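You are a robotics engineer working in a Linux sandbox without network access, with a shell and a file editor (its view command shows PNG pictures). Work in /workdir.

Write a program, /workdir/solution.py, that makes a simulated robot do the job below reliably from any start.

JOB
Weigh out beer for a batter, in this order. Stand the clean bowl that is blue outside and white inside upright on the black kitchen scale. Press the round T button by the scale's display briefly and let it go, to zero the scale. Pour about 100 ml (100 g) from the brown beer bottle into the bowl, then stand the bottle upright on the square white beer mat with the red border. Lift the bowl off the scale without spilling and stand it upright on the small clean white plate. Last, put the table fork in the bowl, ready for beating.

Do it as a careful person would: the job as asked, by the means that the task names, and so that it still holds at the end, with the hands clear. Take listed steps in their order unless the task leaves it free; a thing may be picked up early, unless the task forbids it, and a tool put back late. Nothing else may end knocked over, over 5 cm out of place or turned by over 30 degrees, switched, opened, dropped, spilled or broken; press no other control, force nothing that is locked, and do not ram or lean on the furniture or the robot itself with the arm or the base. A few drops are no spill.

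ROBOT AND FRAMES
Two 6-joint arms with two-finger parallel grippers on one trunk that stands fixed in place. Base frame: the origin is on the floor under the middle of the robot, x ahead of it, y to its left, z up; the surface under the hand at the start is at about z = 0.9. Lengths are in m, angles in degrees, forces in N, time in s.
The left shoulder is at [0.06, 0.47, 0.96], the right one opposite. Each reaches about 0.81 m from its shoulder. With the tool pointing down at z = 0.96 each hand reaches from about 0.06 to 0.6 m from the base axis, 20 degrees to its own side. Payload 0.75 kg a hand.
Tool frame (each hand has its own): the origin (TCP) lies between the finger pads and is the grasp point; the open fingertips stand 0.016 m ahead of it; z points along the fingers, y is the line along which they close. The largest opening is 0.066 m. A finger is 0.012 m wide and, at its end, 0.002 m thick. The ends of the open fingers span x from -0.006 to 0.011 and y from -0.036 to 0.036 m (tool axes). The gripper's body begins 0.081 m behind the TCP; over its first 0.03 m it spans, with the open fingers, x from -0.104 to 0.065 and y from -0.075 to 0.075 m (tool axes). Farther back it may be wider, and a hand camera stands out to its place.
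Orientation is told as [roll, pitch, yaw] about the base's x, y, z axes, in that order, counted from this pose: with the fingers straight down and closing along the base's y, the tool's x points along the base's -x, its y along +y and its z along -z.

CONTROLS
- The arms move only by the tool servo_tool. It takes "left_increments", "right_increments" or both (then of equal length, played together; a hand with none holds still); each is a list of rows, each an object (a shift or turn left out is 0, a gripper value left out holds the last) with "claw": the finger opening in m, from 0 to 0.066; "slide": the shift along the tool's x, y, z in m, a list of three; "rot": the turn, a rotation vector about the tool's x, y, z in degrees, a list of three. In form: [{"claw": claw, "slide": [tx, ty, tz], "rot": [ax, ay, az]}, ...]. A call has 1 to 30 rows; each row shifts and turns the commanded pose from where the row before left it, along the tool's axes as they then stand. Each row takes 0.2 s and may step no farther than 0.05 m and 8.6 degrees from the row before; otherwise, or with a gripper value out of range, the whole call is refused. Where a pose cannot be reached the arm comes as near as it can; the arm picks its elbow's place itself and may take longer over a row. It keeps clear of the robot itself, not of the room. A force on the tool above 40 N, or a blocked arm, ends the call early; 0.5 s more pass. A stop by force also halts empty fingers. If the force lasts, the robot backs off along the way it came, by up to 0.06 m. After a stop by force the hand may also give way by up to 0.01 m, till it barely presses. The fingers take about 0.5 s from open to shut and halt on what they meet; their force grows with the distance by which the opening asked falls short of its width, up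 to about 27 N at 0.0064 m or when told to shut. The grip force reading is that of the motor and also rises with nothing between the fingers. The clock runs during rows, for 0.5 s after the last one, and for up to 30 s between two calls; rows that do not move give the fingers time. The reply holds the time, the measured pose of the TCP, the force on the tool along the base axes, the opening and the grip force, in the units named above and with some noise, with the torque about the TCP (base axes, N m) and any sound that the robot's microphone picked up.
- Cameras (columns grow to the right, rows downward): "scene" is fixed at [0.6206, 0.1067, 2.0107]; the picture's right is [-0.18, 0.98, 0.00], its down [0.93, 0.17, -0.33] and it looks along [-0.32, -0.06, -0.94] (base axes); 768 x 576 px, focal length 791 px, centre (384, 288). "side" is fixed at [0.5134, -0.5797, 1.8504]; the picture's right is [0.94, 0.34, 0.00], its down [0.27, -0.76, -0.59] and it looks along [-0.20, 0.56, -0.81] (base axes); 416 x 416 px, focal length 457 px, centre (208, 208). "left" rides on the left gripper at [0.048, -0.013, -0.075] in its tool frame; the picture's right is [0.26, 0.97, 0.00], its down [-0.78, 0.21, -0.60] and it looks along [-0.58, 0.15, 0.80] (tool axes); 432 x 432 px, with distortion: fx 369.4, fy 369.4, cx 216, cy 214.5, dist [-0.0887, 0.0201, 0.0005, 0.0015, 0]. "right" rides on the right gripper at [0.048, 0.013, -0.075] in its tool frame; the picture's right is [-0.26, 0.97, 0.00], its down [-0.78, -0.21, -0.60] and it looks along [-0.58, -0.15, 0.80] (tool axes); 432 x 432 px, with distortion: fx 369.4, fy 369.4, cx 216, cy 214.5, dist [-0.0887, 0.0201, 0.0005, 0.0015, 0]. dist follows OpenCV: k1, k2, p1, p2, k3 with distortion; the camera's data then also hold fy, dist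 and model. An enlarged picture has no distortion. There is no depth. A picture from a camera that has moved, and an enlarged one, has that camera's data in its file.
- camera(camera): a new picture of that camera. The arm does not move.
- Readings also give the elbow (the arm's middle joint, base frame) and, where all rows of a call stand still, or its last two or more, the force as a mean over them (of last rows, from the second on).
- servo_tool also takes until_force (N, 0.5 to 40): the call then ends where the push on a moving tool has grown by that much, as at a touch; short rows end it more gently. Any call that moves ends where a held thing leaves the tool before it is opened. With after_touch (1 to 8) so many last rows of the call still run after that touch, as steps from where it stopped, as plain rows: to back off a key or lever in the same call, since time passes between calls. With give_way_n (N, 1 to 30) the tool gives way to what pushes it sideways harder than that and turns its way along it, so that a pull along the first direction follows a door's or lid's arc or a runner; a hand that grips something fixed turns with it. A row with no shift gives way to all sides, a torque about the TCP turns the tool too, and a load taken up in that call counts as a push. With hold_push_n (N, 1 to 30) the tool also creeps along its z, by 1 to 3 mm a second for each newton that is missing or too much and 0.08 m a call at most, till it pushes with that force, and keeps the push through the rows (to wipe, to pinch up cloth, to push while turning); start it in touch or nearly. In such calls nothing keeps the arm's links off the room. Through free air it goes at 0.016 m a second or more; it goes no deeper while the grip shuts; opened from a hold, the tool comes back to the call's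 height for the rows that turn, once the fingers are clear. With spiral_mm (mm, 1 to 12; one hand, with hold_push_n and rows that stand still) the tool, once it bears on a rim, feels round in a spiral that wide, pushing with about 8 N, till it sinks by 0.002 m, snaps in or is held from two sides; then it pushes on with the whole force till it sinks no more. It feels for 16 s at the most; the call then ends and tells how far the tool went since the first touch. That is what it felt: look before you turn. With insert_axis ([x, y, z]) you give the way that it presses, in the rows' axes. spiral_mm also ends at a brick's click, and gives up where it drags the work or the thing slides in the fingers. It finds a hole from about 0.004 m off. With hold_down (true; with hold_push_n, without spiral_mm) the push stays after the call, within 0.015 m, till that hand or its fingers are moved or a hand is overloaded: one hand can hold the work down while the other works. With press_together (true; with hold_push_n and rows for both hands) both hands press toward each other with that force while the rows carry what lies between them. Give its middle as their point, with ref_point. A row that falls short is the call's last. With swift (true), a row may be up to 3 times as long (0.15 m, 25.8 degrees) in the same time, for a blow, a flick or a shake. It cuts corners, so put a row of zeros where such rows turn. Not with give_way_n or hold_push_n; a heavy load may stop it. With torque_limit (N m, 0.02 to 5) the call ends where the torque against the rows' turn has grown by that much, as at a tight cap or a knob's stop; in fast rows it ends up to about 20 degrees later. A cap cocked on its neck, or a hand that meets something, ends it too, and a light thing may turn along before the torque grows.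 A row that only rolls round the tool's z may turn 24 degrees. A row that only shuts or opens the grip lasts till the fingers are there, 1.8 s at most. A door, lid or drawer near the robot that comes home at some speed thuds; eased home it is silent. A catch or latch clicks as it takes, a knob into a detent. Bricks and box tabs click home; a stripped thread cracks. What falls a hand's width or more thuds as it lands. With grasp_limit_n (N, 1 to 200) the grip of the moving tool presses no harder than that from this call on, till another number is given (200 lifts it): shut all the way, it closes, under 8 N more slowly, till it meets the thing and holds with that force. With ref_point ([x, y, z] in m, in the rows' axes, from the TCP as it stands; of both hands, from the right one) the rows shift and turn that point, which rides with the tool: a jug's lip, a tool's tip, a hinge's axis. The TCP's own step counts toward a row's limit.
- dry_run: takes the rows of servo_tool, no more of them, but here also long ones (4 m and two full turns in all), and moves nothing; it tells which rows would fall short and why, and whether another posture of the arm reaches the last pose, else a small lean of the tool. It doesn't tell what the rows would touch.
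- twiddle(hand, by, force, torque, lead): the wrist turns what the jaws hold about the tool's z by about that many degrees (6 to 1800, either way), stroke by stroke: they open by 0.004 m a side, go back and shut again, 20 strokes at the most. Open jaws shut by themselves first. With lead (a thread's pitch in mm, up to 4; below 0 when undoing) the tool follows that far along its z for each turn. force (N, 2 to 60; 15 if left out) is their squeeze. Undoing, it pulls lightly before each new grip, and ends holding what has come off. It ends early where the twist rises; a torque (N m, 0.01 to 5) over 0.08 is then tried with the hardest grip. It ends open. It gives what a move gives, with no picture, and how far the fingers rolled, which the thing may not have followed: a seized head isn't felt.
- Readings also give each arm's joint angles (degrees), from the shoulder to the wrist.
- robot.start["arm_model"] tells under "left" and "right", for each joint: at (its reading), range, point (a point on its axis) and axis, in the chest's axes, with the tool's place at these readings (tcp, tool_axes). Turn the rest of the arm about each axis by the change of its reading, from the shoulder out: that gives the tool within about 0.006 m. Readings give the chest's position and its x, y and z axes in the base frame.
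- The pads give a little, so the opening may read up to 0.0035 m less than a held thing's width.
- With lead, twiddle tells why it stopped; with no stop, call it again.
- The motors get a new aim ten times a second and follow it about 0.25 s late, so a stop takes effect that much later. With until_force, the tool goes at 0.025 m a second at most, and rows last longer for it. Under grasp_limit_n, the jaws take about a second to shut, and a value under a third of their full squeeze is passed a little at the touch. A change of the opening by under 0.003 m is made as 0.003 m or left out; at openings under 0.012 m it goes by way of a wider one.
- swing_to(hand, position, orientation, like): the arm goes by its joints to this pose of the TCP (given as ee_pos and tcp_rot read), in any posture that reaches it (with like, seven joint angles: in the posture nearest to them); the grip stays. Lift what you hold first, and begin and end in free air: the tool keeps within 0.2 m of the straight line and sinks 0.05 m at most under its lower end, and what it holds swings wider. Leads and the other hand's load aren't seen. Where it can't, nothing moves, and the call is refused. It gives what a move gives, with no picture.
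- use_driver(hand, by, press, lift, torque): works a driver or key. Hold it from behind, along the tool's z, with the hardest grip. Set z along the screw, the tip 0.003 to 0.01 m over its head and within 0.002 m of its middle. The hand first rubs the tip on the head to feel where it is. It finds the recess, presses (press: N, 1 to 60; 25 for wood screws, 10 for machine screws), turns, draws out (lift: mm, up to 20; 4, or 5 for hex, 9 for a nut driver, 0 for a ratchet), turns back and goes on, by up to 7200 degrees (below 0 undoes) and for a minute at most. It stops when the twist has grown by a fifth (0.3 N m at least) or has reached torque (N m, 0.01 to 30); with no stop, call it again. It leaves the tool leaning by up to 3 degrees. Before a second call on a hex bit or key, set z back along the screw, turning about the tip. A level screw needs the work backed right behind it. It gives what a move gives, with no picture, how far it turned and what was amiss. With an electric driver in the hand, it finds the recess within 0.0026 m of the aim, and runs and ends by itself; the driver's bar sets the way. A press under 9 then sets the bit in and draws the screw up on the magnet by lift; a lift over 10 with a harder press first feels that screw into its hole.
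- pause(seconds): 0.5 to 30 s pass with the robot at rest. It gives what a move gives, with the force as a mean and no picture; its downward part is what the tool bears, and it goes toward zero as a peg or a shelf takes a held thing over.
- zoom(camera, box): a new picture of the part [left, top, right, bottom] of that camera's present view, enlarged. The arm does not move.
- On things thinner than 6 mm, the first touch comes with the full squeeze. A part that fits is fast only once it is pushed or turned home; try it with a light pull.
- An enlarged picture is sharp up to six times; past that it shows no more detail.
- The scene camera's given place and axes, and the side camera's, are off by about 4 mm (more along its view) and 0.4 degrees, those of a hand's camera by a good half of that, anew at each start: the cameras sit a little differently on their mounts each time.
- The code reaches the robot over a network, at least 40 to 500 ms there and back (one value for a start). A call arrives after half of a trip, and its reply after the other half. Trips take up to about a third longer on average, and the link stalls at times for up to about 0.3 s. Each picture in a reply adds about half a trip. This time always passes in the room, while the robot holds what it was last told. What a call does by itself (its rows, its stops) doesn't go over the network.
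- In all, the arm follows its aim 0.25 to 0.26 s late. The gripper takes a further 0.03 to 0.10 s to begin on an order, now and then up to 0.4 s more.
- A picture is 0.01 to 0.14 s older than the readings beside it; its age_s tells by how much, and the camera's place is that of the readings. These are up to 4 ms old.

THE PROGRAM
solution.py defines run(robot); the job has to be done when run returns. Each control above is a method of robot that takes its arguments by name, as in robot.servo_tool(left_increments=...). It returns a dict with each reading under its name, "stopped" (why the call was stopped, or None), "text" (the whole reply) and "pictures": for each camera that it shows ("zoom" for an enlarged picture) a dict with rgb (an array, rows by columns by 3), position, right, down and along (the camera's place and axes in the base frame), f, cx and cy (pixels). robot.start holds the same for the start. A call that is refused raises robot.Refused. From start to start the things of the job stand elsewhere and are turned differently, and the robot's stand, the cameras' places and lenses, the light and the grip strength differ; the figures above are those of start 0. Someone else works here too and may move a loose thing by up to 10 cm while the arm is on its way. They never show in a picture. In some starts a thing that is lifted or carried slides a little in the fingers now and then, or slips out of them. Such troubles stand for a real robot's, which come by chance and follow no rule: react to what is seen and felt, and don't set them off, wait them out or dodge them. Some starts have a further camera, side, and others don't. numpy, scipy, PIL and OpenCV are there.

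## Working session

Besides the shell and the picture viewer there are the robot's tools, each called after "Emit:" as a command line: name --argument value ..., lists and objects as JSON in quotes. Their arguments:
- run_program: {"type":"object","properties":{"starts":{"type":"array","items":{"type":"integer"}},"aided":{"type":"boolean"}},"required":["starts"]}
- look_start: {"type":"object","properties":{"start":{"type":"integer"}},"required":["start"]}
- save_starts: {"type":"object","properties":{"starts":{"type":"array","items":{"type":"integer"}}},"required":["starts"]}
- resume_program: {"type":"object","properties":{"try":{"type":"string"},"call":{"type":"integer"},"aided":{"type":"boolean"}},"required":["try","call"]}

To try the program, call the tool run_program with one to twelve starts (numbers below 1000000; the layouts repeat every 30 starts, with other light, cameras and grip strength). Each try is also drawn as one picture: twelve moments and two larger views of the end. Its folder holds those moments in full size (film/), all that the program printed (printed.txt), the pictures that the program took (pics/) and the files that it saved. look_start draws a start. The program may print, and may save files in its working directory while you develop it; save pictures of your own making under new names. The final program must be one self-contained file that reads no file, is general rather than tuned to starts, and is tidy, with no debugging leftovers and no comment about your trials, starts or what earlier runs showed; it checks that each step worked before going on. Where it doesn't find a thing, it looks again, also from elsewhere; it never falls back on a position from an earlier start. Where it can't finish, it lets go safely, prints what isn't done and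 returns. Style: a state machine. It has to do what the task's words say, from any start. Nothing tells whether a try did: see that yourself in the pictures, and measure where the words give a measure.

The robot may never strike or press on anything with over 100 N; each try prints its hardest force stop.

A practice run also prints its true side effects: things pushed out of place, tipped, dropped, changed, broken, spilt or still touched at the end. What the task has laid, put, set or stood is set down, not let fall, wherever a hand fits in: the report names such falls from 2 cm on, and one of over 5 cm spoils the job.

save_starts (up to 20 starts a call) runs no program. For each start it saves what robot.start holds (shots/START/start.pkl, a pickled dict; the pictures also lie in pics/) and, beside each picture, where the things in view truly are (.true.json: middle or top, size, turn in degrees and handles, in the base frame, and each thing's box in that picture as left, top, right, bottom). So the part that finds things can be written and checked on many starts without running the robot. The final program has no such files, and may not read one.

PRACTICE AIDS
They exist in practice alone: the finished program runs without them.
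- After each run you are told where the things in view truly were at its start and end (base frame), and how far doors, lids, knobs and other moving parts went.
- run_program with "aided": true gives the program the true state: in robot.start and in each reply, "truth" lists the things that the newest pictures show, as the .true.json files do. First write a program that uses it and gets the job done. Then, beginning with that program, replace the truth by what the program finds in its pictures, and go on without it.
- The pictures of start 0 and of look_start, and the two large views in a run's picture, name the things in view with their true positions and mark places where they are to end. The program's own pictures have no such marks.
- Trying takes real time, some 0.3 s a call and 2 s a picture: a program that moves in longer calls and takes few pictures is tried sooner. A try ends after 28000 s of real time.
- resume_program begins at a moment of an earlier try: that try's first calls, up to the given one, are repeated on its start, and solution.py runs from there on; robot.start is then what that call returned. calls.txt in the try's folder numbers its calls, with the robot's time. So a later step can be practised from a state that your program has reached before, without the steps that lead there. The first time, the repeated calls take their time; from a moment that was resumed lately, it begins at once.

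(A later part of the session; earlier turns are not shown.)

```bash
cd /workdir; cat src/p7_plan.py
```

```text
# ---------------------------------------------------------------- planning

MAST = (-0.17, 0.0, 0.06, 2.5)
BACK_HEIGHT = 1.03
HOVER, BACK_OFF = 0.04, 0.06
EASY_HEFT, MOST_HEFT = 1.15, 1.25
# The bottle's tilt, and how far its mouth is then short of the bowl's middle and above the rim.
POUR_PATH = np.array([(0, 0.15, 0.19), (30, 0.072, 0.165), (45, 0.034, 0.13), (55, 0.018, 0.105), (60, 0.015, 0.093),
                      (75, 0.015, 0.07), (90, 0.015, 0.056), (110, 0.015, 0.05)])


def crowding(gaps, wanted=0.035):
    """Cost of the gaps (last axis) to a number of obstacles."""
    return np.where(gaps.min(-1) > 0.003, ((np.maximum(wanted - gaps, 0) / 0.012) ** 2).sum(-1), np.inf)


def distance_cost(first, second):
    """Cost of going from one posture to another."""
    return np.nan_to_num(0.4 * norm(first - second) ** 2, nan=np.inf, posinf=np.inf)


def ranked(costs):
    """The numbers of the options that are possible at all, the cheapest first."""
    return np.argsort(costs)[:np.isfinite(costs).sum()]


def ball_gaps(centres, radii, others, other_radii):
    return norm(centres[..., None, :] - others[..., None, :, :]) - radii[:, None] - other_radii


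def swept(centres, radii):
    """The balls of a number of postures as one set."""
    return centres.reshape(-1, 3), np.tile(radii, len(centres))


class Planner:
    """Chooses postures and ways that keep clear of the things, the back of the counter and the robot itself."""

    def __init__(self, world):
        self.world = world
        self.back = FAR_CORNER[0]
        self.most_heft = MOST_HEFT

    def balls(self, arm, q, opening, grip=None, load=None):
        centres, radii = arm_balls(arm.shoulder, q, opening)
        if load is None:
            return centres, radii
        held = placed(compose(arm.forward(q), grip), load.balls[:, :3])
        return np.concatenate([centres, held], -2), np.r_[radii, load.balls[:, 3]]

    def balls_now(self, arm, q=None):
        """The balls of an arm and its load, as it stands or in other postures. Empty fingers count as open."""
        load = self.world.load_of(arm)
        return self.balls(arm, arm.joints() if q is None else q, arm.width() if load else OPEN,
                          load and self.world.in_hand(load), load)

    def post_gaps(self, thing, centres, radii):
        posts = np.array(thing.posts() if thing else [MAST], float).reshape(-1, 4)
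        if thing:
            posts[:, [0, 1, 3]] = placed(self.world.pose(thing), posts[:, [0, 1, 3]])
        aside = np.maximum(norm(centres[..., None, :2] - posts[:, :2]) - posts[:, 2], 0)
        return np.hypot(aside, np.maximum(centres[..., 2:] - posts[:, 3], 0)).min(-1, initial=1) - radii

    def gaps(self, arm, centres, radii, touch=(), ignore=(), avoid=None):
        """The least gap of an arm's balls to each obstacle. The fingers may touch some things; some do not count."""
        index = np.arange(len(radii))
        fingers, arm_end = index < FINGER_BALLS, HAND_BALLS + 11
        outer = (index <= HAND_BALLS) | (index >= arm_end)
        moving = (index < arm_end - 2) | outer
        gaps = [np.where(fingers & bool(touch) | ~moving, 1, centres[..., 2] - radii - COUNTER),
                np.hypot(np.maximum(self.back - centres[..., 0], 0),
                         np.maximum(centres[..., 2] - BACK_HEIGHT, 0)) - radii + 0.015]
        gaps += [np.where(fingers & (thing in touch), 1, self.post_gaps(thing, centres, radii))
                 for thing in self.world.things + [None] if thing not in ignore and not (thing and thing.holder)]
        own = slice(arm_end - 4, arm_end)
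        gaps.append(ball_gaps(centres[..., outer, :], radii[outer], centres[..., own, :], radii[own]).min(-1))
        gaps.append(ball_gaps(centres, radii, *(avoid or self.balls_now(self.world.other(arm)))).min(-1) - 0.01)
        return np.stack([gap.min(-1) for gap in gaps], -1)

    def cost(self, arm, q, opening, grip=None, load=None, mass=0.0, **options):
        """Cost of each set of postures (set, posture, joint)."""
        total = strain(q)
        able = np.isfinite(total)
        total[able] += (np.maximum(heft(q[able], mass).max(1) - EASY_HEFT, 0) / 0.05) ** 2
        total[able] += crowding(self.gaps(arm, *self.balls(arm, q[able], opening, grip, load), **options).min(1))
        return total

    def reach_cost(self, arm, pose, opening, steps, **options):
        """Postures and cost for an array of tool poses, each with some shifted copies (pose, step, xyz)."""
        rot, pos = pose
        shifted = pos[:, None] + np.stack(np.broadcast_arrays(0 * pos, *steps), 1)
        q = arm.inverse(np.repeat(rot[:, None], shifted.shape[1], 1), shifted)
        return q, self.cost(arm, q, opening, **options)

    def route(self, arm, start, goal, margin):
        """Rows of a way between two postures that is clear by this margin once away from its ends, or None.

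        It may rise and draw in toward the shoulder. A load turns about the upright only, and stays low if it can.
        """
        t = np.linspace(0, 1, 41)
        first, last = arm.forward(start), arm.forward(goal)
        loaded = self.world.load_of(arm) is not None
        change = last[0] @ first[0].T
        yaw = np.arctan2(change[1, 0] - change[0, 1], change[0, 0] + change[1, 1])
        heights, spans = grid([0, 0.12, 0.16, 0.2, 0.24, 0.29, 0.35], [1, 0.44, 0.36, 0.28]).T[..., None]
        paths, costs = [], []
        for wait, variant in grid([0, 0.2], [0, 1]):
            share, ramp = smooth((t - wait) / (1 - 2 * wait)), smooth(np.minimum(t, 1 - t) / (0.4 - wait))
            plain = start + share[:, None] * (goal - start)
            rot, pos, _, wrist = chain(arm.shoulder, plain)
            if loaded:
                spin = yaw - variant * np.copysign(2 * np.pi, yaw)
                rest = rot_log((rot_z(spin) @ first[0]).T @ last[0])
                rot = rot_z(share * spin) @ first[0] @ rot_exp(share[:, None] * rest)
            out = (wrist - arm.shoulder) * (1, 1, 0)
            hop, pull = np.maximum(COUNTER + heights - pos[:, 2], 0) * ramp, np.maximum(norm(out) - spans, 0) * ramp
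            wrists = wrist + hop[..., None] * UP - pull[..., None] * unit(out)
            path = arm.inverse(rot, wrists + rot[..., 2] * WRIST_TO_TCP)
            if variant and not loaded:
                path[..., 3:] = plain[:, 3:]
            paths.append(path)
            costs.append((30 if loaded else 6) * (hop.max(1) + pull.max(1)) + wait)
        paths = np.concatenate(paths)
        costs = np.concatenate(costs) + strain(paths[:, 3:])
        able = np.isfinite(costs)
        far = np.minimum(*(norm(arm.forward(paths[able])[1] - end[1]) for end in (first, last)))[..., None]
        gaps = self.gaps(arm, *self.balls_now(arm, paths[able]))
        gaps += np.maximum(0.008 - gaps[:, :1], 0)
        gaps[gaps < np.minimum(0.4 * far, margin)] = 0
        costs[able] += crowding(gaps, np.minimum(0.025 + 0.4 * far, 0.04 if loaded else 0.06)).sum(1) / 8
        if not np.isfinite(costs.min()):
            return None
        return self.paced(arm, paths[costs.argmin()], *((0.028, 5.0) if loaded or margin < 0.01 else (0.043, 7.3)))

    def detour(self, arm, start, goal, margin):
        """Rows of such a way with a stop in free space near one of its ends, or None."""
        yaw, *shift = grid(np.array([-40, 0, 40]) * DEG, [-0.12, 0, 0.08], [-0.12, 0, 0.12], [0.04, 0.12, 0.2]).T
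        stops = np.vstack([arm.inverse(rot_z(yaw) @ rot, pos + np.transpose(shift))
                           for rot, pos in map(arm.forward, (start, goal))])
        stops = stops[np.isfinite(strain(stops[:, None]))]
        costs = strain(stops[:, None]) + crowding(self.gaps(arm, *self.balls_now(arm, stops)), 0.06)
        for stop in stops[ranked(costs + norm(stops - start) + norm(stops - goal))[:12]]:
            first = self.route(arm, start, stop, margin)
            second = None if first is None else self.route(arm, stop, goal, margin)
            if second is not None:
                return np.vstack([first, second])
        return None

    def paced(self, arm, path, pace, turn):
        """The same path in rows that start and end softly."""
        rot, pos = arm.forward(path)
        effort = np.r_[0, np.cumsum(np.max([norm(np.diff(pos, axis=0)) / pace,
                                            norm(rot_log(np.swapaxes(rot[:-1], 1, 2) @ rot[1:])) / (turn * DEG),
                                            np.abs(np.diff(path, axis=0)).max(1) / (1.3 * turn * DEG)], 0) + 1e-9)]
        wanted = effort[-1] * eased(int(1.5 * effort[-1]) + 2)
        return np.stack([np.interp(wanted, effort, joint) for joint in path.T], 1)

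    def viewpoints(self, arm, mount, point, distances, wish=(0, 0), avoid=None):
        """Postures from which the hand's camera has a clear view of a point, the best first.

        The wish is the hand's yaw, counted from the way the arm points, and its lean.
        """
        yaw, lean, roll, distance = grid(np.arange(-90, 91, 15) * DEG, np.arange(-40, 31, 10) * DEG,
                                         np.array([-20, 0, 20]) * DEG, distances).T
        rot = rot_z(bearing(point - arm.shoulder) + yaw) @ rot_y(lean) @ rot_x(roll) @ TOOL_DOWN
        eye = point - rot @ mount[0] @ unit([0, -0.22, 1]) * distance[:, None]
        q, cost = self.reach_cost(arm, (rot, eye - rot @ mount[1]), OPEN, [], avoid=avoid)
        able = np.flatnonzero(np.isfinite(cost))
        ray = point + np.linspace(0.05, 0.9, 12)[:, None] * (eye[able] - point)[:, None]
        width = np.linspace(0.025, 0.005, 12)
        gaps = [ball_gaps(ray, width, *(avoid or self.balls_now(self.world.other(arm)))).min((1, 2))]
        gaps += [self.post_gaps(thing, ray, 0).min(1) for thing in self.world.things if thing.is_tall
                 and not thing.holder and norm((self.world.place(thing) - point)[:2]) > thing.radius]
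        cost = cost[able] + ((np.maximum(0.02 - np.stack(gaps, -1), 0) / 0.008) ** 2).sum(-1) + (
            ((yaw - wish[0]) / 0.7) ** 2 + ((lean - wish[1]) / 0.4) ** 2 + (roll / 0.5) ** 2
            + ((distance - distances[0]) / 0.08) ** 2)[able]
        return q[able[np.argsort(cost)], 0]

    def bowl_grasp(self, bowl, start, spot, parked):
        """The arm and rim grasp that best take the bowl to a spot, with the postures at both ends; or None."""
        sides, pitches = np.arange(0, 360, 15) * DEG, np.arange(-45, 46, 15) * DEG
        choices = grid([-1, 1], pitches, sides)
        rot, pos = bowl.grasp(choices[:, 2], choices[:, 0], choices[:, 1])
        best = np.inf, None
        for arm in self.world.arms.values():
            if self.world.load_of(arm):
                continue
            (take, take_cost), (put, put_cost) = (
                self.reach_cost(arm, (rot, pos + place), bowl.opening, [rot @ bowl.standoffs[0], HOVER * UP],
                                mass=bowl.mass, touch=[bowl], ignore=[bowl], avoid=parked[arm.name])
                for place in (start, spot))
            take, put = take[:, 0].reshape(-1, len(sides), 1, 6), put[:, 0].reshape(-1, 1, len(sides), 6)
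            take_cost = (take_cost + (choices[:, 1] / 0.4) ** 2).reshape(-1, len(sides), 1)
            cost = take_cost + put_cost.reshape(-1, 1, len(sides)) + distance_cost(take, put)
            grip, first, last = np.unravel_index(cost.argmin(), cost.shape)
            if cost.min() < best[0]:
                flip, pitch, side = choices[grip * len(sides) + first]
                best = cost.min(), (arm, bowl.grasp(side, flip, pitch), take[grip, first, 0], put[grip, 0, last])
        return best[1]

    def relay_spot(self, bowl, spot, parked):
        """A free spot among the things from which the other arm can take the bowl on."""
        others = [thing for thing in self.world.things if thing is not bowl]
        front = min(self.world.place(thing)[0] - thing.radius for thing in others)
        places = grid(np.arange(front + 0.04, self.back - 0.1, 0.02), np.arange(-0.1, 0.25, 0.02), [COUNTER])
        free = np.min([self.post_gaps(thing, places, bowl.radius) for thing in others], 0) > 0.01
        start = self.world.place(bowl)
        for place in sorted(places[free], key=lambda place: norm(place - (0.3, 0, COUNTER)))[:40:2]:
            if self.bowl_grasp(bowl, place, spot, parked) and self.bowl_grasp(bowl, start, place, parked):
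                return place
        raise Trouble("no way to carry the bowl")

    def stand_options(self, arm, thing, grip, spot, avoid=None):
        """The postures (down, backed off, above) that stand a held thing on a spot, and their costs."""
        rot, pos = compose((rot_z(np.arange(0, 360, 7.5) * DEG), spot), invert(grip))
        return self.reach_cost(arm, (rot, pos), thing.opening, [-BACK_OFF * rot[..., 2], HOVER * UP],
                               mass=thing.mass, touch=[thing], ignore=[thing], avoid=avoid)

    def draw_in(self, arm, thing):
        """The shortest clear shift along the counter after which the shoulder can lift a gripped thing."""
        (rot, pos), foot = arm.goal(), self.world.place(thing)
        distance, turn = grid(np.arange(0, 0.121, 0.01), np.array([0, -20, 20, -40, 40]) * DEG).T
        steps = distance[:, None] * heading(bearing(arm.shoulder - pos) + turn)
        q = arm.inverse(rot, pos + steps)
        gaps = [self.post_gaps(other, foot + steps, thing.radius) for other in self.world.things if other is not thing]
        clear = (np.min(gaps, 0) > 0.008) & np.isfinite(strain(q[:, None])) | (distance == 0)
        cost = distance + np.maximum(heft(q, thing.mass) - self.most_heft, 0)
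        return steps[np.where(clear, cost, np.inf).argmin()]

    def pour_poses(self, arm, grip, rim, side, skew, nearer, tilts):
        """Tool poses that tilt the held bottle over the bowl, the hand pointing to that side."""
        rim = rim + nearer * heading(bearing(arm.shoulder - rim))
        way = heading(side - arm.side * np.pi / 2 + skew)
        rot = rot_exp(np.cross(UP, way) * tilts[:, None] * DEG) @ rot_z(side - bearing(grip[0][2]))
        back, high = (np.interp(tilts, POUR_PATH[:, 0], POUR_PATH[:, column])[:, None] for column in (1, 2))
        return compose((rot, rim - back * way + high * UP - rot[..., 2] * Bottle.height), invert(grip))

    def pour_options(self, arm, bottle, grip, rim, avoid):
        """Ways (side, skew, nearer) to pour, with their postures from upright to fully tilted and their costs."""
        ways = grid(np.arange(-90, 91, 10) * DEG, np.arange(-20, 21, 10) * DEG, [0, 0.02])
        q = np.array([arm.inverse(*self.pour_poses(arm, grip, rim, *way, np.linspace(0, 100, 9))) for way in ways])
        cost = self.cost(arm, q, OPEN, grip, bottle, bottle.mass, ignore=[bottle], avoid=avoid)
        return ways, q, cost + (ways[:, 1] / 0.3) ** 2 + (ways[:, 2] / 0.015) ** 2

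    def bottle_grasp(self, bottle, rim, spot, parked):
        """The arm and grasp that best take the bottle, pour from it if a rim is given, and stand it on a spot.

        If no grasp serves for both, the bottle will have to be put back after pouring and taken anew.
        """
        sides, best = np.arange(-120, 121, 7.5) * DEG, (np.inf, None)
        for arm in self.world.arms.values():
            avoid = parked[arm.name]
            for pitch in np.array([5, 10, 17, 25]) * DEG:
                rot, pos = bottle.grasp(sides, pitch)
                q, cost = self.reach_cost(arm, (rot, pos + self.world.place(bottle)), OPEN,
                                          [rot @ bottle.standoffs[1], rot @ bottle.standoffs[0], HOVER * UP],
                                          mass=bottle.mass / 2, touch=[bottle], avoid=avoid)
                if not np.isfinite(cost.min()):
                    continue
                grip = invert(bottle.grasp(0.0, pitch))
                ends, onward = self.stand_options(arm, bottle, grip, spot, avoid)
                if rim is not None:
                    _, pours, pour_cost = self.pour_options(arm, bottle, grip, rim, avoid)
                    onward = (onward + distance_cost(pours[:, :1], ends[:, 0])).min(1)
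                    ends, onward = pours, pour_cost + np.minimum(onward, 25)
                cost = cost + 6 * pitch + (onward + distance_cost(q[:, :1], ends[:, 0])).min(1)
                if cost.min() < best[0]:
                    best = cost.min(), (arm, bottle.grasp(sides[cost.argmin()], pitch), q[cost.argmin(), 2])
        if best[1] is None:
            raise Trouble("no way to carry the bottle")
        return best[1]

    def lay_options(self, arm, fork, grip, bowl, avoid=None):
        """Ways to lay the held fork in the bowl, with their postures (down, backed off, above) and costs."""
        ways = np.arange(0, 360, 10) * DEG
        rot, pos = compose(fork.lying_in_bowl(ways), invert(grip))
        q, cost = self.reach_cost(arm, (rot, pos + self.world.place(bowl)), fork.opening,
                                  [-BACK_OFF * rot[..., 2], 0.075 * UP], touch=[bowl], avoid=avoid)
        return ways, q, cost

    def fork_grasp(self, fork, bowl, parked):
        """The arm and grasp that best take the fork and lay it in the bowl.

        If there is no other way, the fingers may come near the low things beside it.
        """
        choices, best = grid([-1, 1], np.array([-13, 0, 13]) * DEG), (np.inf, None)
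        low_things = [thing for thing in self.world.things if not thing.is_tall]
        for arm in self.world.arms.values():
            for flip, pitch in choices:
                grasp = fork.grasp(flip, pitch)
                rot, pos = compose(self.world.pose(fork), grasp)
                _, ends, end_cost = self.lay_options(arm, fork, invert(grasp), bowl, parked[arm.name])
                for touch, penalty in (([fork], 0), (low_things, 50)):
                    q, cost = self.reach_cost(arm, (rot[None], pos[None]), fork.opening,
                                              fork.standoffs @ rot.T, touch=touch, avoid=parked[arm.name])
                    total = cost[0] + penalty + 4 * abs(pitch) + (end_cost + distance_cost(ends[:, 0], q[0, 0])).min()
                    if total < best[0]:
                        best = total, (arm, grasp, q[0, 1])
        if best[1] is None:
            raise Trouble("no way to carry the fork")
        return best[1]

    def press_options(self, scale, parked):
        """The arm and the tool's axes that best press the scale's button with shut fingers."""
        yaw, lean = grid(np.arange(-90, 91, 15) * DEG, np.arange(-35, 1, 5) * DEG).T
        best = np.inf, None
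        for arm in self.world.arms.values():
            if self.world.load_of(arm):
                continue
            button = self.world.place(scale, scale.button)
            rot = rot_z(bearing(button - arm.shoulder) + yaw) @ rot_y(lean) @ TOOL_DOWN
            q, cost = self.reach_cost(arm, (rot, button - rot @ FINGERTIP), 0.0, [0.1 * UP],
                                      touch=[scale], avoid=parked[arm.name])
            cost += (lean / 0.3) ** 2 + (yaw / 1.5) ** 2
            if cost.min() < best[0]:
                best = cost.min(), (arm, rot[cost.argmin()], q[cost.argmin(), 1])
        if best[1] is None:
            raise Trouble("no way to the scale's button")
        return best[1]
```

```bash
cd /workdir; cat src/p3_things.py src/p5b_fork.py src/p6_eyes.py
```

```text
# ---------------------------------------------------------------- the things and how they look

COUNTER = 0.9
RED, GREEN, BLUE = np.eye(3, dtype=np.float32)


def ring(radius, height, count, first=0.0, last=2 * np.pi):
    """Edge points of a level circle, each with its tangent and the way to its bright, inner side."""
    out = heading(first + (last - first) * (np.arange(count) + 0.5) / count)
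    return np.stack([radius * out + height * UP, np.cross(UP, out), -out], 1)


def frame(centre, half, count, part, inward=1):
    """Edge points on the middle part of the sides of a level rectangle, bright inside or outside."""
    return np.array([(centre + (out + share * np.cross(UP, out)) * (*half, 0), np.cross(UP, out), -inward * out)
                     for out in heading(np.arange(4) * np.pi / 2) for share in np.linspace(-part, part, count)])


class Thing:
    """A thing of the job. Its own origin lies under its middle."""

    channel = RED
    full_contrast = 0.25
    yaws = np.zeros(1)
    is_tall = False
    has_edges = True
    stands_on_things = False
    floor, seat, seat_radius, seat_margin = 0.0, np.zeros(3), 0.0, 0.0
    least_score = 0.7
    least_share = 0.55
    # For things that are carried: the fingers' openings that tell of a slide, each with the height they are then at.
    slipping = np.zeros((1, 2))
    grip_height, held_width = 0.0, (0.0, OPEN)

    def __init__(self):
        self.holder = None
        self.grip_pose = self.grip_width = None
        self.last_stand = None
        self.regrips = 0

    def is_held(self, width):
        return self.held_width[0] < width < self.held_width[1]

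    def has_tipped(self):
        """Whether it has prised the fingers apart since they gripped it."""
        return self.holder.width() > self.grip_width + 0.003

    def felt_height(self, width):
        """How far above its foot the thing is held at least, by the opening of the fingers."""
        return np.interp(width, *self.slipping.T, right=0)

    def posts(self):
        """Upright cylinders (x, y, radius, top) that hold the thing, in its own axes."""
        return [(0, 0, self.radius, self.height)]

    def edges(self, eye):
        """Edges seen from an eye that is given in the thing's own axes."""
        raise NotImplementedError

    def contrasts(self):
        """Pairs of a bright and a dark point by which the thing is searched for."""
        points, _, bright = np.moveaxis(self.edges(UP), 1, 0)
        return np.stack([points + 0.003 * bright, points - 0.003 * bright], 1)

    def tints(self, red, green, blue):
        """How well each pixel's colour suits the bright and the dark points of those pairs."""
        return np.ones_like(red), np.ones_like(red)

    def candidates(self, places, eye):
        """The poses (x, y, yaw) to try at these places."""
        return np.c_[np.repeat(places, len(self.yaws), 0), np.tile(self.yaws, len(places))]


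class Plate(Thing):
    name, radius, height = "plate", 0.0997, 0.0203
    floor, seat, seat_radius, seat_margin = 0.006, 0.006 * UP, 0.07, 0.02

    def edges(self, eye):
        return ring(self.radius, self.height, 72)


class Bowl(Thing):
    name, radius, height, mass = "bowl", 0.0734, 0.0685, 0.333
    is_tall = stands_on_things = True
    profile = np.array([(0.0, 0.034), (0.015, 0.048), (0.04, 0.066), (0.0685, 0.076)])
    balls = np.vstack([np.c_[ring(0.052, 0.04, 8)[:, 0], np.full(8, 0.028)], (0, 0, 0.03, 0.04)])
    wall_lean, grip_height, opening, held_width = 25 * DEG, 0.0486, 0.042, (0.002, 0.022)
    slipping = np.array([(0.003, 0.08), (0.007, 0.068)])
    standoffs, run_in = np.array([(0, 0, -0.07), (0, 0, -0.04)]), 0.04
    play = np.array([2, 2, 0]) * DEG

    def edges(self, eye):
        return ring(self.radius, self.height, 72 if norm(eye) > 0.2 else 240)

    def grasp(self, side, flip, pitch):
        """The tool's pose, from the bowl's foot, for a pinch across the rim on that side."""
        return (rot_z(side) @ rot_y(self.wall_lean) @ rot_z(flip * np.pi / 2) @ TOOL_DOWN @ rot_y(pitch),
                0.0637 * heading(side) + self.grip_height * UP)


class Mat(Thing):
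    name, radius, height, channel, full_contrast = "mat", 0.06, 0.002, GREEN, 0.15
    floor, seat, seat_radius, seat_margin = 0.002, 0.002 * UP, 0.05, 0.016
    yaws = np.arange(0, 90, 7.5) * DEG

    def edges(self, eye):
        return np.vstack([frame(self.height * UP, (half, half), 7, 0.72, inward)
                          for half, inward in ((0.047, 1), (0.0415, -1), (0.0362, 1))])

    def contrasts(self):
        return np.stack([frame(self.height * UP, (half, half), 7, 0.75)[:, 0] for half in (0.031, 0.039)], 1)

    def tints(self, red, green, blue):
        return np.ones_like(red), np.interp(red / np.maximum(green, blue), (1.08, 1.25), (0, 1))


class Scale(Thing):
    name, radius, height, channel, full_contrast = "scale", 0.125, 0.018, GREEN, 0.45
    yaws = np.arange(-48, 49, 8) * DEG
    display, display_half = np.array([-0.086, 0.0, 0.0185]), np.array([0.012, 0.03])
    button = np.array([-0.086, -0.055, 0.021])
    floor, seat, seat_radius, seat_margin = 0.018, np.array([0.018, 0.0, 0.018]), 0.085, 0.018

    def posts(self):
        return [(x, y, 0.06, self.height) for x in (-0.06, 0.0, 0.06) for y in (-0.035, 0.035)]

    def edges(self, eye):
        return frame(self.display, self.display_half, 12, 0.85)

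    def contrasts(self):
        lit = frame(self.display, self.display_half - 0.003, 6, 0.8)[:, 0]
        return np.vstack([np.stack([lit, frame(self.display, self.display_half + gap, 6, 0.8)[:, 0]], 1)
                          for gap in (0.0035, 0.009)])

    def tints(self, red, green, blue):
        return np.interp(green, (0.35, 0.55), (0, 1)) * np.interp(green / red, (0.95, 0.99), (0, 1)), np.ones_like(red)


class Bottle(Thing):
    name, radius, height, mass = "bottle", 0.0295, 0.207, 0.42
    is_tall = stands_on_things = True
    channel, full_contrast, least_share, least_score = BLUE, 0.5, 0.4, 0.6
    profile = np.array([(0.0, 0.0295), (0.109, 0.0295), (0.118, 0.0285), (0.124, 0.0266), (0.13, 0.0234),
                        (0.136, 0.02), (0.143, 0.0182), (0.155, 0.0171), (0.183, 0.0134), (0.207, 0.0128)])
    collar = 0.1545, 0.187
    balls = np.array([(0, 0, height, radius) for height, radius in (
        (0.022, 0.034), (0.06, 0.032), (0.1, 0.032), (0.14, 0.022), (0.17, 0.018), (0.196, 0.016))])
    grip_height, opening, held_width = 0.088, OPEN, (0.018, 0.063)
    slipping = np.array([(0.024, 0.19), (0.032, 0.15), (0.044, 0.13), (0.051, 0.121)])
    standoffs, run_in = np.array([(0, 0, -0.11), (0, 0, -0.06), (0, 0, -0.03)]), 0.03
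    play = np.array([0, 3, 0]) * DEG

    def posts(self):
        return [(0, 0, self.radius, 0.13), (0, 0, 0.018, self.height)]

    def grasp(self, side, pitch):
        """The tool's pose, from the bottle's foot, for a grip round the body that points that way."""
        return rot_z(side) @ rot_y(pitch - np.pi / 2) @ TOOL_DOWN, self.grip_height * UP - 0.005 * heading(side)

    def radius_at(self, height):
        return np.interp(height, *self.profile.T)

    def edges(self, eye):
        facing, rise = bearing(eye), np.arctan2(eye[2] - 0.12, norm(eye[:2]))

        def band(height, count, spread, bright):
            points = ring(self.radius_at(height), height, count, facing - spread, facing + spread)
            points[:, 2] = bright * UP + 0.5 * points[:, 2] * (bright > 0)
            return points

        parts = [band(self.collar[0], 14, 1.1, 1)]
        if rise < 60 * DEG:
            parts.append(band(self.collar[1], 8, 0.9, -1))
        if rise < 35 * DEG:
            heights = np.r_[np.linspace(0.03, 0.108, 14), np.linspace(0.11, 0.152, 18), np.linspace(0.186, 0.2, 3)]
            radii = self.radius_at(heights)
            slopes = (self.radius_at(heights + 0.002) - self.radius_at(heights - 0.002)) / 0.004
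            grazing = (radii + slopes * (eye[2] - heights)) / norm(eye[:2])
            for side in (-1, 1):
                out = heading(facing + side * np.arccos(np.clip(grazing, -1, 1)))
                outline = np.stack([radii[:, None] * out + heights[:, None] * UP, UP + slopes[:, None] * out, out], 1)
                parts.append(outline[np.abs(grazing) < 0.8])
        return np.vstack(parts)

    def contrasts(self):
        label = ring(0.0163, 0.166, 9, -1.5, 1.5)[:, 0]
        glass = (ring(radius, height, 9, -1.5, 1.5)[:, 0] for radius, height in (
            (0.022, 0.133), (0.0275, 0.12), (0.005, 0.202)))
        return np.vstack([np.stack([label, dark], 1) for dark in glass])

    def tints(self, red, green, blue):
        return np.interp(green / red, (0.98, 1.06), (0, 1)), np.interp(red / green, (0.95, 1.1), (0.3, 1))

    def candidates(self, places, eye):
        return np.c_[places, bearing(eye[:2] - places)]


class Fork(Thing):
    """Its x runs toward the tines."""

    name, radius, height, mass = "fork", 0.1, 0.014, 0.03
    has_edges = False
    yaws = np.arange(0, 180, 3) * DEG
    least_score = 0.32
    # Along the fork: place, half width and height, in millimetres.
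    profile = np.array([(-102, 0, 2), (-100, 4.5, 2), (-96, 7.5, 2), (-88, 9, 2.5), (-75, 8.5, 4), (-60, 7.3, 6.3),
                        (-40, 5.8, 9.3), (-20, 4.5, 11.5), (0, 3.3, 11.8), (10, 3, 10.8), (20, 3.8, 8.5), (25, 6.5, 7),
                        (30, 10.5, 5.3), (35, 12.5, 4), (45, 13.2, 2.5), (60, 12.5, 3), (80, 10.3, 7.5),
                        (101, 7.5, 13.5)]) / 1000
    balls = np.array([(x, 0, 0.008, 0.013) for x in np.linspace(-0.093, 0.093, 7)])
    opening, held_width = 0.027, (0.002, 0.0095)
    standoffs, run_in = np.array([(0.09, 0, -0.11), (0.08, 0, -0.05)]), 0.035
    slope_in_bowl = 26 * DEG

    def __init__(self):
        super().__init__()
        self.fallen = False

    def posts(self):
        return []

    def top(self, x, y, upside_down):
        """Points at the height of the fork's top, from places in millimetres."""
        z = np.interp(x / 1000, self.profile[:, 0], self.profile[:, 2])
        return np.stack([x / 1000, y / 1000, self.height + 0.001 - z if upside_down else z], -1)

    def looks(self, upside_down):
        """Its lines as points with tangents, part by part; then points on the tines, and smooth points round them."""
        def line(first, last, count, breadth):
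            x = np.linspace(first, last, count)[:, None] + (0, -1, 1)
            points = self.top(x, breadth * np.interp(x, *self.profile.T[:2] * 1000), upside_down)
            return np.stack([points[:, 0], unit(points[:, 2] - points[:, 1])], 1)

        lines = [line(*part, side) for part in ((-88, 5, 10), (23, 33, 5)) for side in (-1, 1)]
        lines.append(np.vstack([line(-101.3, -96, 4, side) for side in (-1, 1)]))
        lines.append(np.vstack([line(56, 96, 4, breadth) for breadth in np.linspace(-0.95, 0.95, 6)]))
        plain = np.vstack([grid([38, 43], [-2, 2]), grid([115], [-6, 6]), grid([-88, -78], [0]),
                           grid([65, 85], [-22, 22])])
        return lines, self.top(*grid([62, 76, 90], [-7, 0, 7]).T, upside_down), self.top(*plain.T, upside_down)

    def grasp(self, flip, pitch):
        """The tool's pose, in the fork's axes, for a pinch across the neck, which after a fall may lie flat."""
        rot = rot_y(pitch) @ rot_z((1 - flip) * np.pi / 2) @ TOOL_DOWN
        lift = (-0.001 if self.fallen else 0.001) + 0.007 * np.abs(np.sin(pitch))
        return rot, lift * UP + (0.003, 0, 0) - rot @ FINGERTIP

    def lying_in_bowl(self, way):
        """Its pose, from the bowl's foot, with the tines low at the far wall and the handle just over the rim."""
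        return rot_z(way) @ rot_y(self.slope_in_bowl), 0.061 * UP - 0.054 * heading(way)

# ---------------------------------------------------------------- the fork, which mirrors its surroundings

class Lines:
    """The lines in a picture, whichever of their sides is the bright one, and how busy it is with fine detail."""

    def __init__(self, view, point):
        self.view = view
        self.pixels_per_metre = view.focal[0] / norm(point - view.pose[1])
        grey = np.log(view.rgb.mean(-1) + 12)
        fine = self.blurred(grey, 0.0002)
        slope = cv2.Sobel(fine, -1, 1, 0) + 1j * cv2.Sobel(fine, -1, 0, 1)
        self.field = -slope ** 2 / (np.abs(slope) ** 2 + (2.5 * np.median(np.abs(slope))) ** 2 + 1e-6)
        self.busy = self.blurred(np.abs(self.blurred(grey, 0.0003) - self.blurred(grey, 0.0008)), 0.0018) + 1e-5

    def blurred(self, image, width):
        if np.iscomplexobj(image):
            return self.blurred(image.real, width) + 1j * self.blurred(image.imag, width)
        return cv2.GaussianBlur(image, (0, 0), width * self.pixels_per_metre)

    def at(self, image, pixels):
        column, row = np.moveaxis(np.clip(np.round(pixels), 0, self.view.size - 1).astype(int), -1, 0)
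        return image[row, column] * self.view.within(pixels)

    def along(self, field, points, ways):
        """How clearly lines run along these ways at these points, from 0 to 1."""
        pixels = self.view.project(points)
        found = self.at(field, pixels) * (unit(self.view.project(points + 0.001 * ways) - pixels) @ (1, -1j)) ** 2
        return np.abs(found) * np.maximum(found.real / (np.abs(found) + 1e-9), 0) ** 6

    def scores(self, field, looks, pose, tines_count):
        """How much like the fork the picture is at each pose, from 0 to 1."""
        lines, tines, plain = looks
        turn = pose[0], 0 * pose[1]
        found = [self.along(field, placed(pose, line[:, 0]), placed(turn, line[:, 1])).mean(1) for line in lines]
        found = np.log(0.08 + np.array(found))
        if not tines_count:
            return np.exp(np.average(found[:-1], 0, (3, 3, 2, 2, 2)))
        tines, plain = (self.at(self.busy, self.view.project(placed(pose, points))) for points in (tines, plain))
        ratio = np.sort(tines)[:, 1] / (np.median(plain, 1) + 1e-5)
        return np.exp(np.average(found, 0, (3, 3, 2, 2, 2, 4))) * ratio / (ratio + 2)

    def guesses(self, fork, low, high):
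        """Poses (x, y, yaw) that put the tines on the busiest places within a rectangle, along the lines there."""
        places = grid(*(np.arange(a, b, 0.003) for a, b in zip(low, high)), [COUNTER + 0.007])
        size = int(0.011 * self.pixels_per_metre)
        busy = self.at(cv2.erode(self.busy, np.ones((size, size))), self.view.project(places))
        places, field = places[np.argsort(-busy)[:1200]], self.blurred(self.field, 0.006)
        yaws = fork.yaws[np.argmax([self.along(field, places, heading(yaw)) for yaw in fork.yaws], 0)]
        yaws = (yaws[:, None] + np.array([-4, -2, 0, 2, 4, 176, 178, 180, 182, 184]) * DEG).ravel()
        return np.c_[(np.repeat(places, 10, 0) - 0.076 * heading(yaws))[:, :2], yaws]

    def best_pose(self, looks, poses, height=COUNTER, slope=0.0, tines_count=True):
        """The score of the best pose (x, y, yaw) near any of these, and that pose."""
        for width, keep, step in ((0.0016, 30, 0.002), (0.001, 10, 0.001), (0.0007, 4, 0.0005), (0.0007, 1, 0)):
            pose = rot_z(poses[:, 2]) @ rot_y(slope), np.c_[poses[:, :2], np.full(len(poses), height)]
            scores = self.scores(self.blurred(self.field, width), looks, pose, tines_count)
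            best = poses[np.argsort(-scores)[:keep]]
            poses = (best[:, None] + grid(*[[0, -2, -1, 1, 2]] * 3) * (step, step, 10 * step)).reshape(-1, 3)
        return scores.max(), best[0]


# ---------------------------------------------------------------- looking for things

NEAR_CORNER, FAR_CORNER = np.array([0.18, -0.6]), np.array([0.74, 0.62])


class Eyes:
    """Takes pictures and finds things in them."""

    def __init__(self, link, world):
        self.link, self.world = link, world
        self.first = {name: View(name, picture, world.arms) for name, picture in link.robot.start["pictures"].items()}
        self.fixed = [name for name in ("scene", "side") if name in self.first]
        self.mounts = {name: compose(invert(arm.read_pose()), self.first[name].given)
                       for name, arm in world.arms.items()}

    def preview(self, camera):
        """What is known of a picture before it is taken."""
        view = copy.copy(self.first[camera])
        view.note_arms(self.world.arms)
        if camera in self.mounts:
            view.given = compose(self.world.arms[camera].read_pose(), self.mounts[camera])
        self.world.admit(view)
        return view

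    def take(self, camera, around=None, reach=0.0):
        """A new picture; with around, enlarged to that reach round this point."""
        arguments = {}
        if around is not None:
            view = self.preview(camera)
            local = view.local(around)
            half = np.maximum(reach * view.focal[0] / max(local[2], 0.05), view.size.min() / 12)
            half = half * view.size / view.size.min()
            if (half < 0.45 * view.size).all():
                centre = np.clip(view.pixels(local), half, view.size - half)
                arguments["box"] = [int(round(edge)) for edge in (*(centre - half), *(centre + half))]
        reply = self.link.call("zoom" if arguments else "camera", camera=camera, **arguments)
        view = View(camera, reply["pictures"]["zoom" if arguments else camera], self.world.arms)
        self.world.admit(view)
        return view

    def close_up(self, camera, around, reach):
        """A new picture that is enlarged if the camera is a distant, fixed one."""
        return self.take(camera, around, reach) if camera in self.fixed else self.take(camera)

    def visible_share(self, camera, thing):
        return Outline(self.world, self.preview(camera), thing, self.world.mean).visible.mean()

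    def sees(self, view, thing):
        """Whether the picture shows the thing about where it is thought to be; the estimate is refined if so."""
        self.world.loosen(thing.name, [0.002, 0.002, 0, 0, 0, 1 * DEG * (len(thing.yaws) > 1)])
        return thing in self.world.update(view)

    def discovers(self, view, thing, low, high, heights=(COUNTER,)):
        """Search a rectangle for the thing, and take it as found if its edges fit there."""
        world = self.world
        guesses = [(*world.search(view, thing, low, high, height), height) for height in heights]
        for pose, score, height in sorted(guesses, key=lambda guess: -guess[1]):
            if score > thing.least_score:
                before = world.mean.copy(), world.cov.copy(), list(world.things), dict(world.blocks)
                world.put(thing, at_height(pose, world.support(thing, pose[:2])), pose[2], 0.006)
                if thing in world.update(view):
                    return True
                world.mean, world.cov, world.things, world.blocks = before
        return False

    def spots(self, camera, thing):
        """Look at a thing with one camera; where it is not as it was, search round that place."""
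        place = self.world.place(thing)
        view = self.close_up(camera, place + thing.height * UP / 2, 0.2)
        return self.sees(view, thing) or self.discovers(view, thing, place[:2] - 0.13, place[:2] + 0.13,
                                                        sorted({round(place[2], 3), COUNTER}))

    def confirm(self, thing):
        """Look at a thing with the cameras that show most of it. None means that it is hidden from them all."""
        shares = {camera: self.visible_share(camera, thing) for camera in self.first}
        cameras = sorted((camera for camera in shares if shares[camera] > 0.35 or camera == "scene"),
                         key=lambda camera: -shares[camera] - 0.25 * (camera == "scene"))
        if any(self.spots(camera, thing) for camera in cameras):
            return True
        return False if max(shares[camera] for camera in cameras) > 0.6 else None

    def measure_held(self, thing):
        """See how a thing sits in the fingers, in case it has slid. One that has tipped rights itself when set down."""
        world = self.world
        if thing.has_tipped() or not thing.has_edges:
            return
        world.loosen_grip(thing)
        for camera in [*self.fixed, world.other(thing.holder).name, thing.holder.name]:
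            if self.visible_share(camera, thing) > (0.04 if camera == thing.holder.name else 0.35):
                world.update(self.close_up(camera, world.place(thing, 0.6 * thing.height * UP), 0.14), [thing])

    def scan(self, camera, thing, whole):
        """Search the whole counter: in the camera's whole picture first, then in enlarged parts of it."""
        world = self.world
        if self.discovers(whole, thing, NEAR_CORNER, FAR_CORNER):
            if camera not in self.fixed or self.sees(self.take(camera, world.place(thing), 0.2), thing):
                return True
            world.things.remove(thing)
        if camera in self.fixed:
            for y in (0.15, -0.15, 0.42, -0.42):
                centre = np.array([0.45, y, COUNTER])
                if self.discovers(self.take(camera, centre, 0.28), thing, centre[:2] - 0.26, centre[:2] + 0.26):
                    return True
        return False

    def fork_pose(self, view, fork, centre, reach):
        """The score and pose of what looks most like the fork on the counter round a place."""
        lines = Lines(view, centre)
        guesses = lines.guesses(fork, centre[:2] - reach, centre[:2] + reach)
        found = [lines.best_pose(fork.looks(side), guesses) for side in {False, fork.fallen}]
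        return max(found, key=lambda pair: pair[0])

    def spots_fork(self, camera, fork, place=None):
        """Look closely for the fork round a place, or round where it is thought to be."""
        place = self.world.place(fork) if place is None else place
        view = self.close_up(camera, place, 0.14)
        score, pose = self.fork_pose(view, fork, place, 0.16)
        if score > fork.least_score:
            self.world.put(fork, at_height(pose, COUNTER), pose[2])
        return score > fork.least_score

    def scan_for_fork(self, camera, fork, centre):
        score, pose = self.fork_pose(self.take(camera, centre, 0.24), fork, centre, np.array([0.19, 0.28]))
        return score > 0.75 * fork.least_score and self.spots_fork(camera, fork, at_height(pose, COUNTER))

    def fork_is_in(self, camera, fork, bowl):
        """Whether the fork's handle leans out of the bowl, whichever way."""
        foot = self.world.place(bowl)
        lines = Lines(self.take(camera, foot + bowl.height * UP, 0.16), foot)
        yaw, along, aside = grid(np.arange(0, 360, 2.5) * DEG, np.arange(-0.062, -0.044, 0.004),
                                 np.arange(-0.02, 0.021, 0.004)).T
        places = foot + along[:, None] * heading(yaw) + aside[:, None] * heading(yaw + np.pi / 2)
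        return any(lines.best_pose(fork.looks(side), np.c_[places[:, :2], yaw], foot[2] + 0.052, fork.slope_in_bowl,
                                   tines_count=False)[0] > fork.least_score for side in {False, fork.fallen})

    def grams(self, camera, scale, refit=True):
        view = self.take(camera, self.world.place(scale, scale.display), 0.05)
        grams = None if refit else read_display(view, self.world.pose(scale))
        if grams is None and self.world.update(view, [scale]):
            grams = read_display(view, self.world.pose(scale))
        return grams
```

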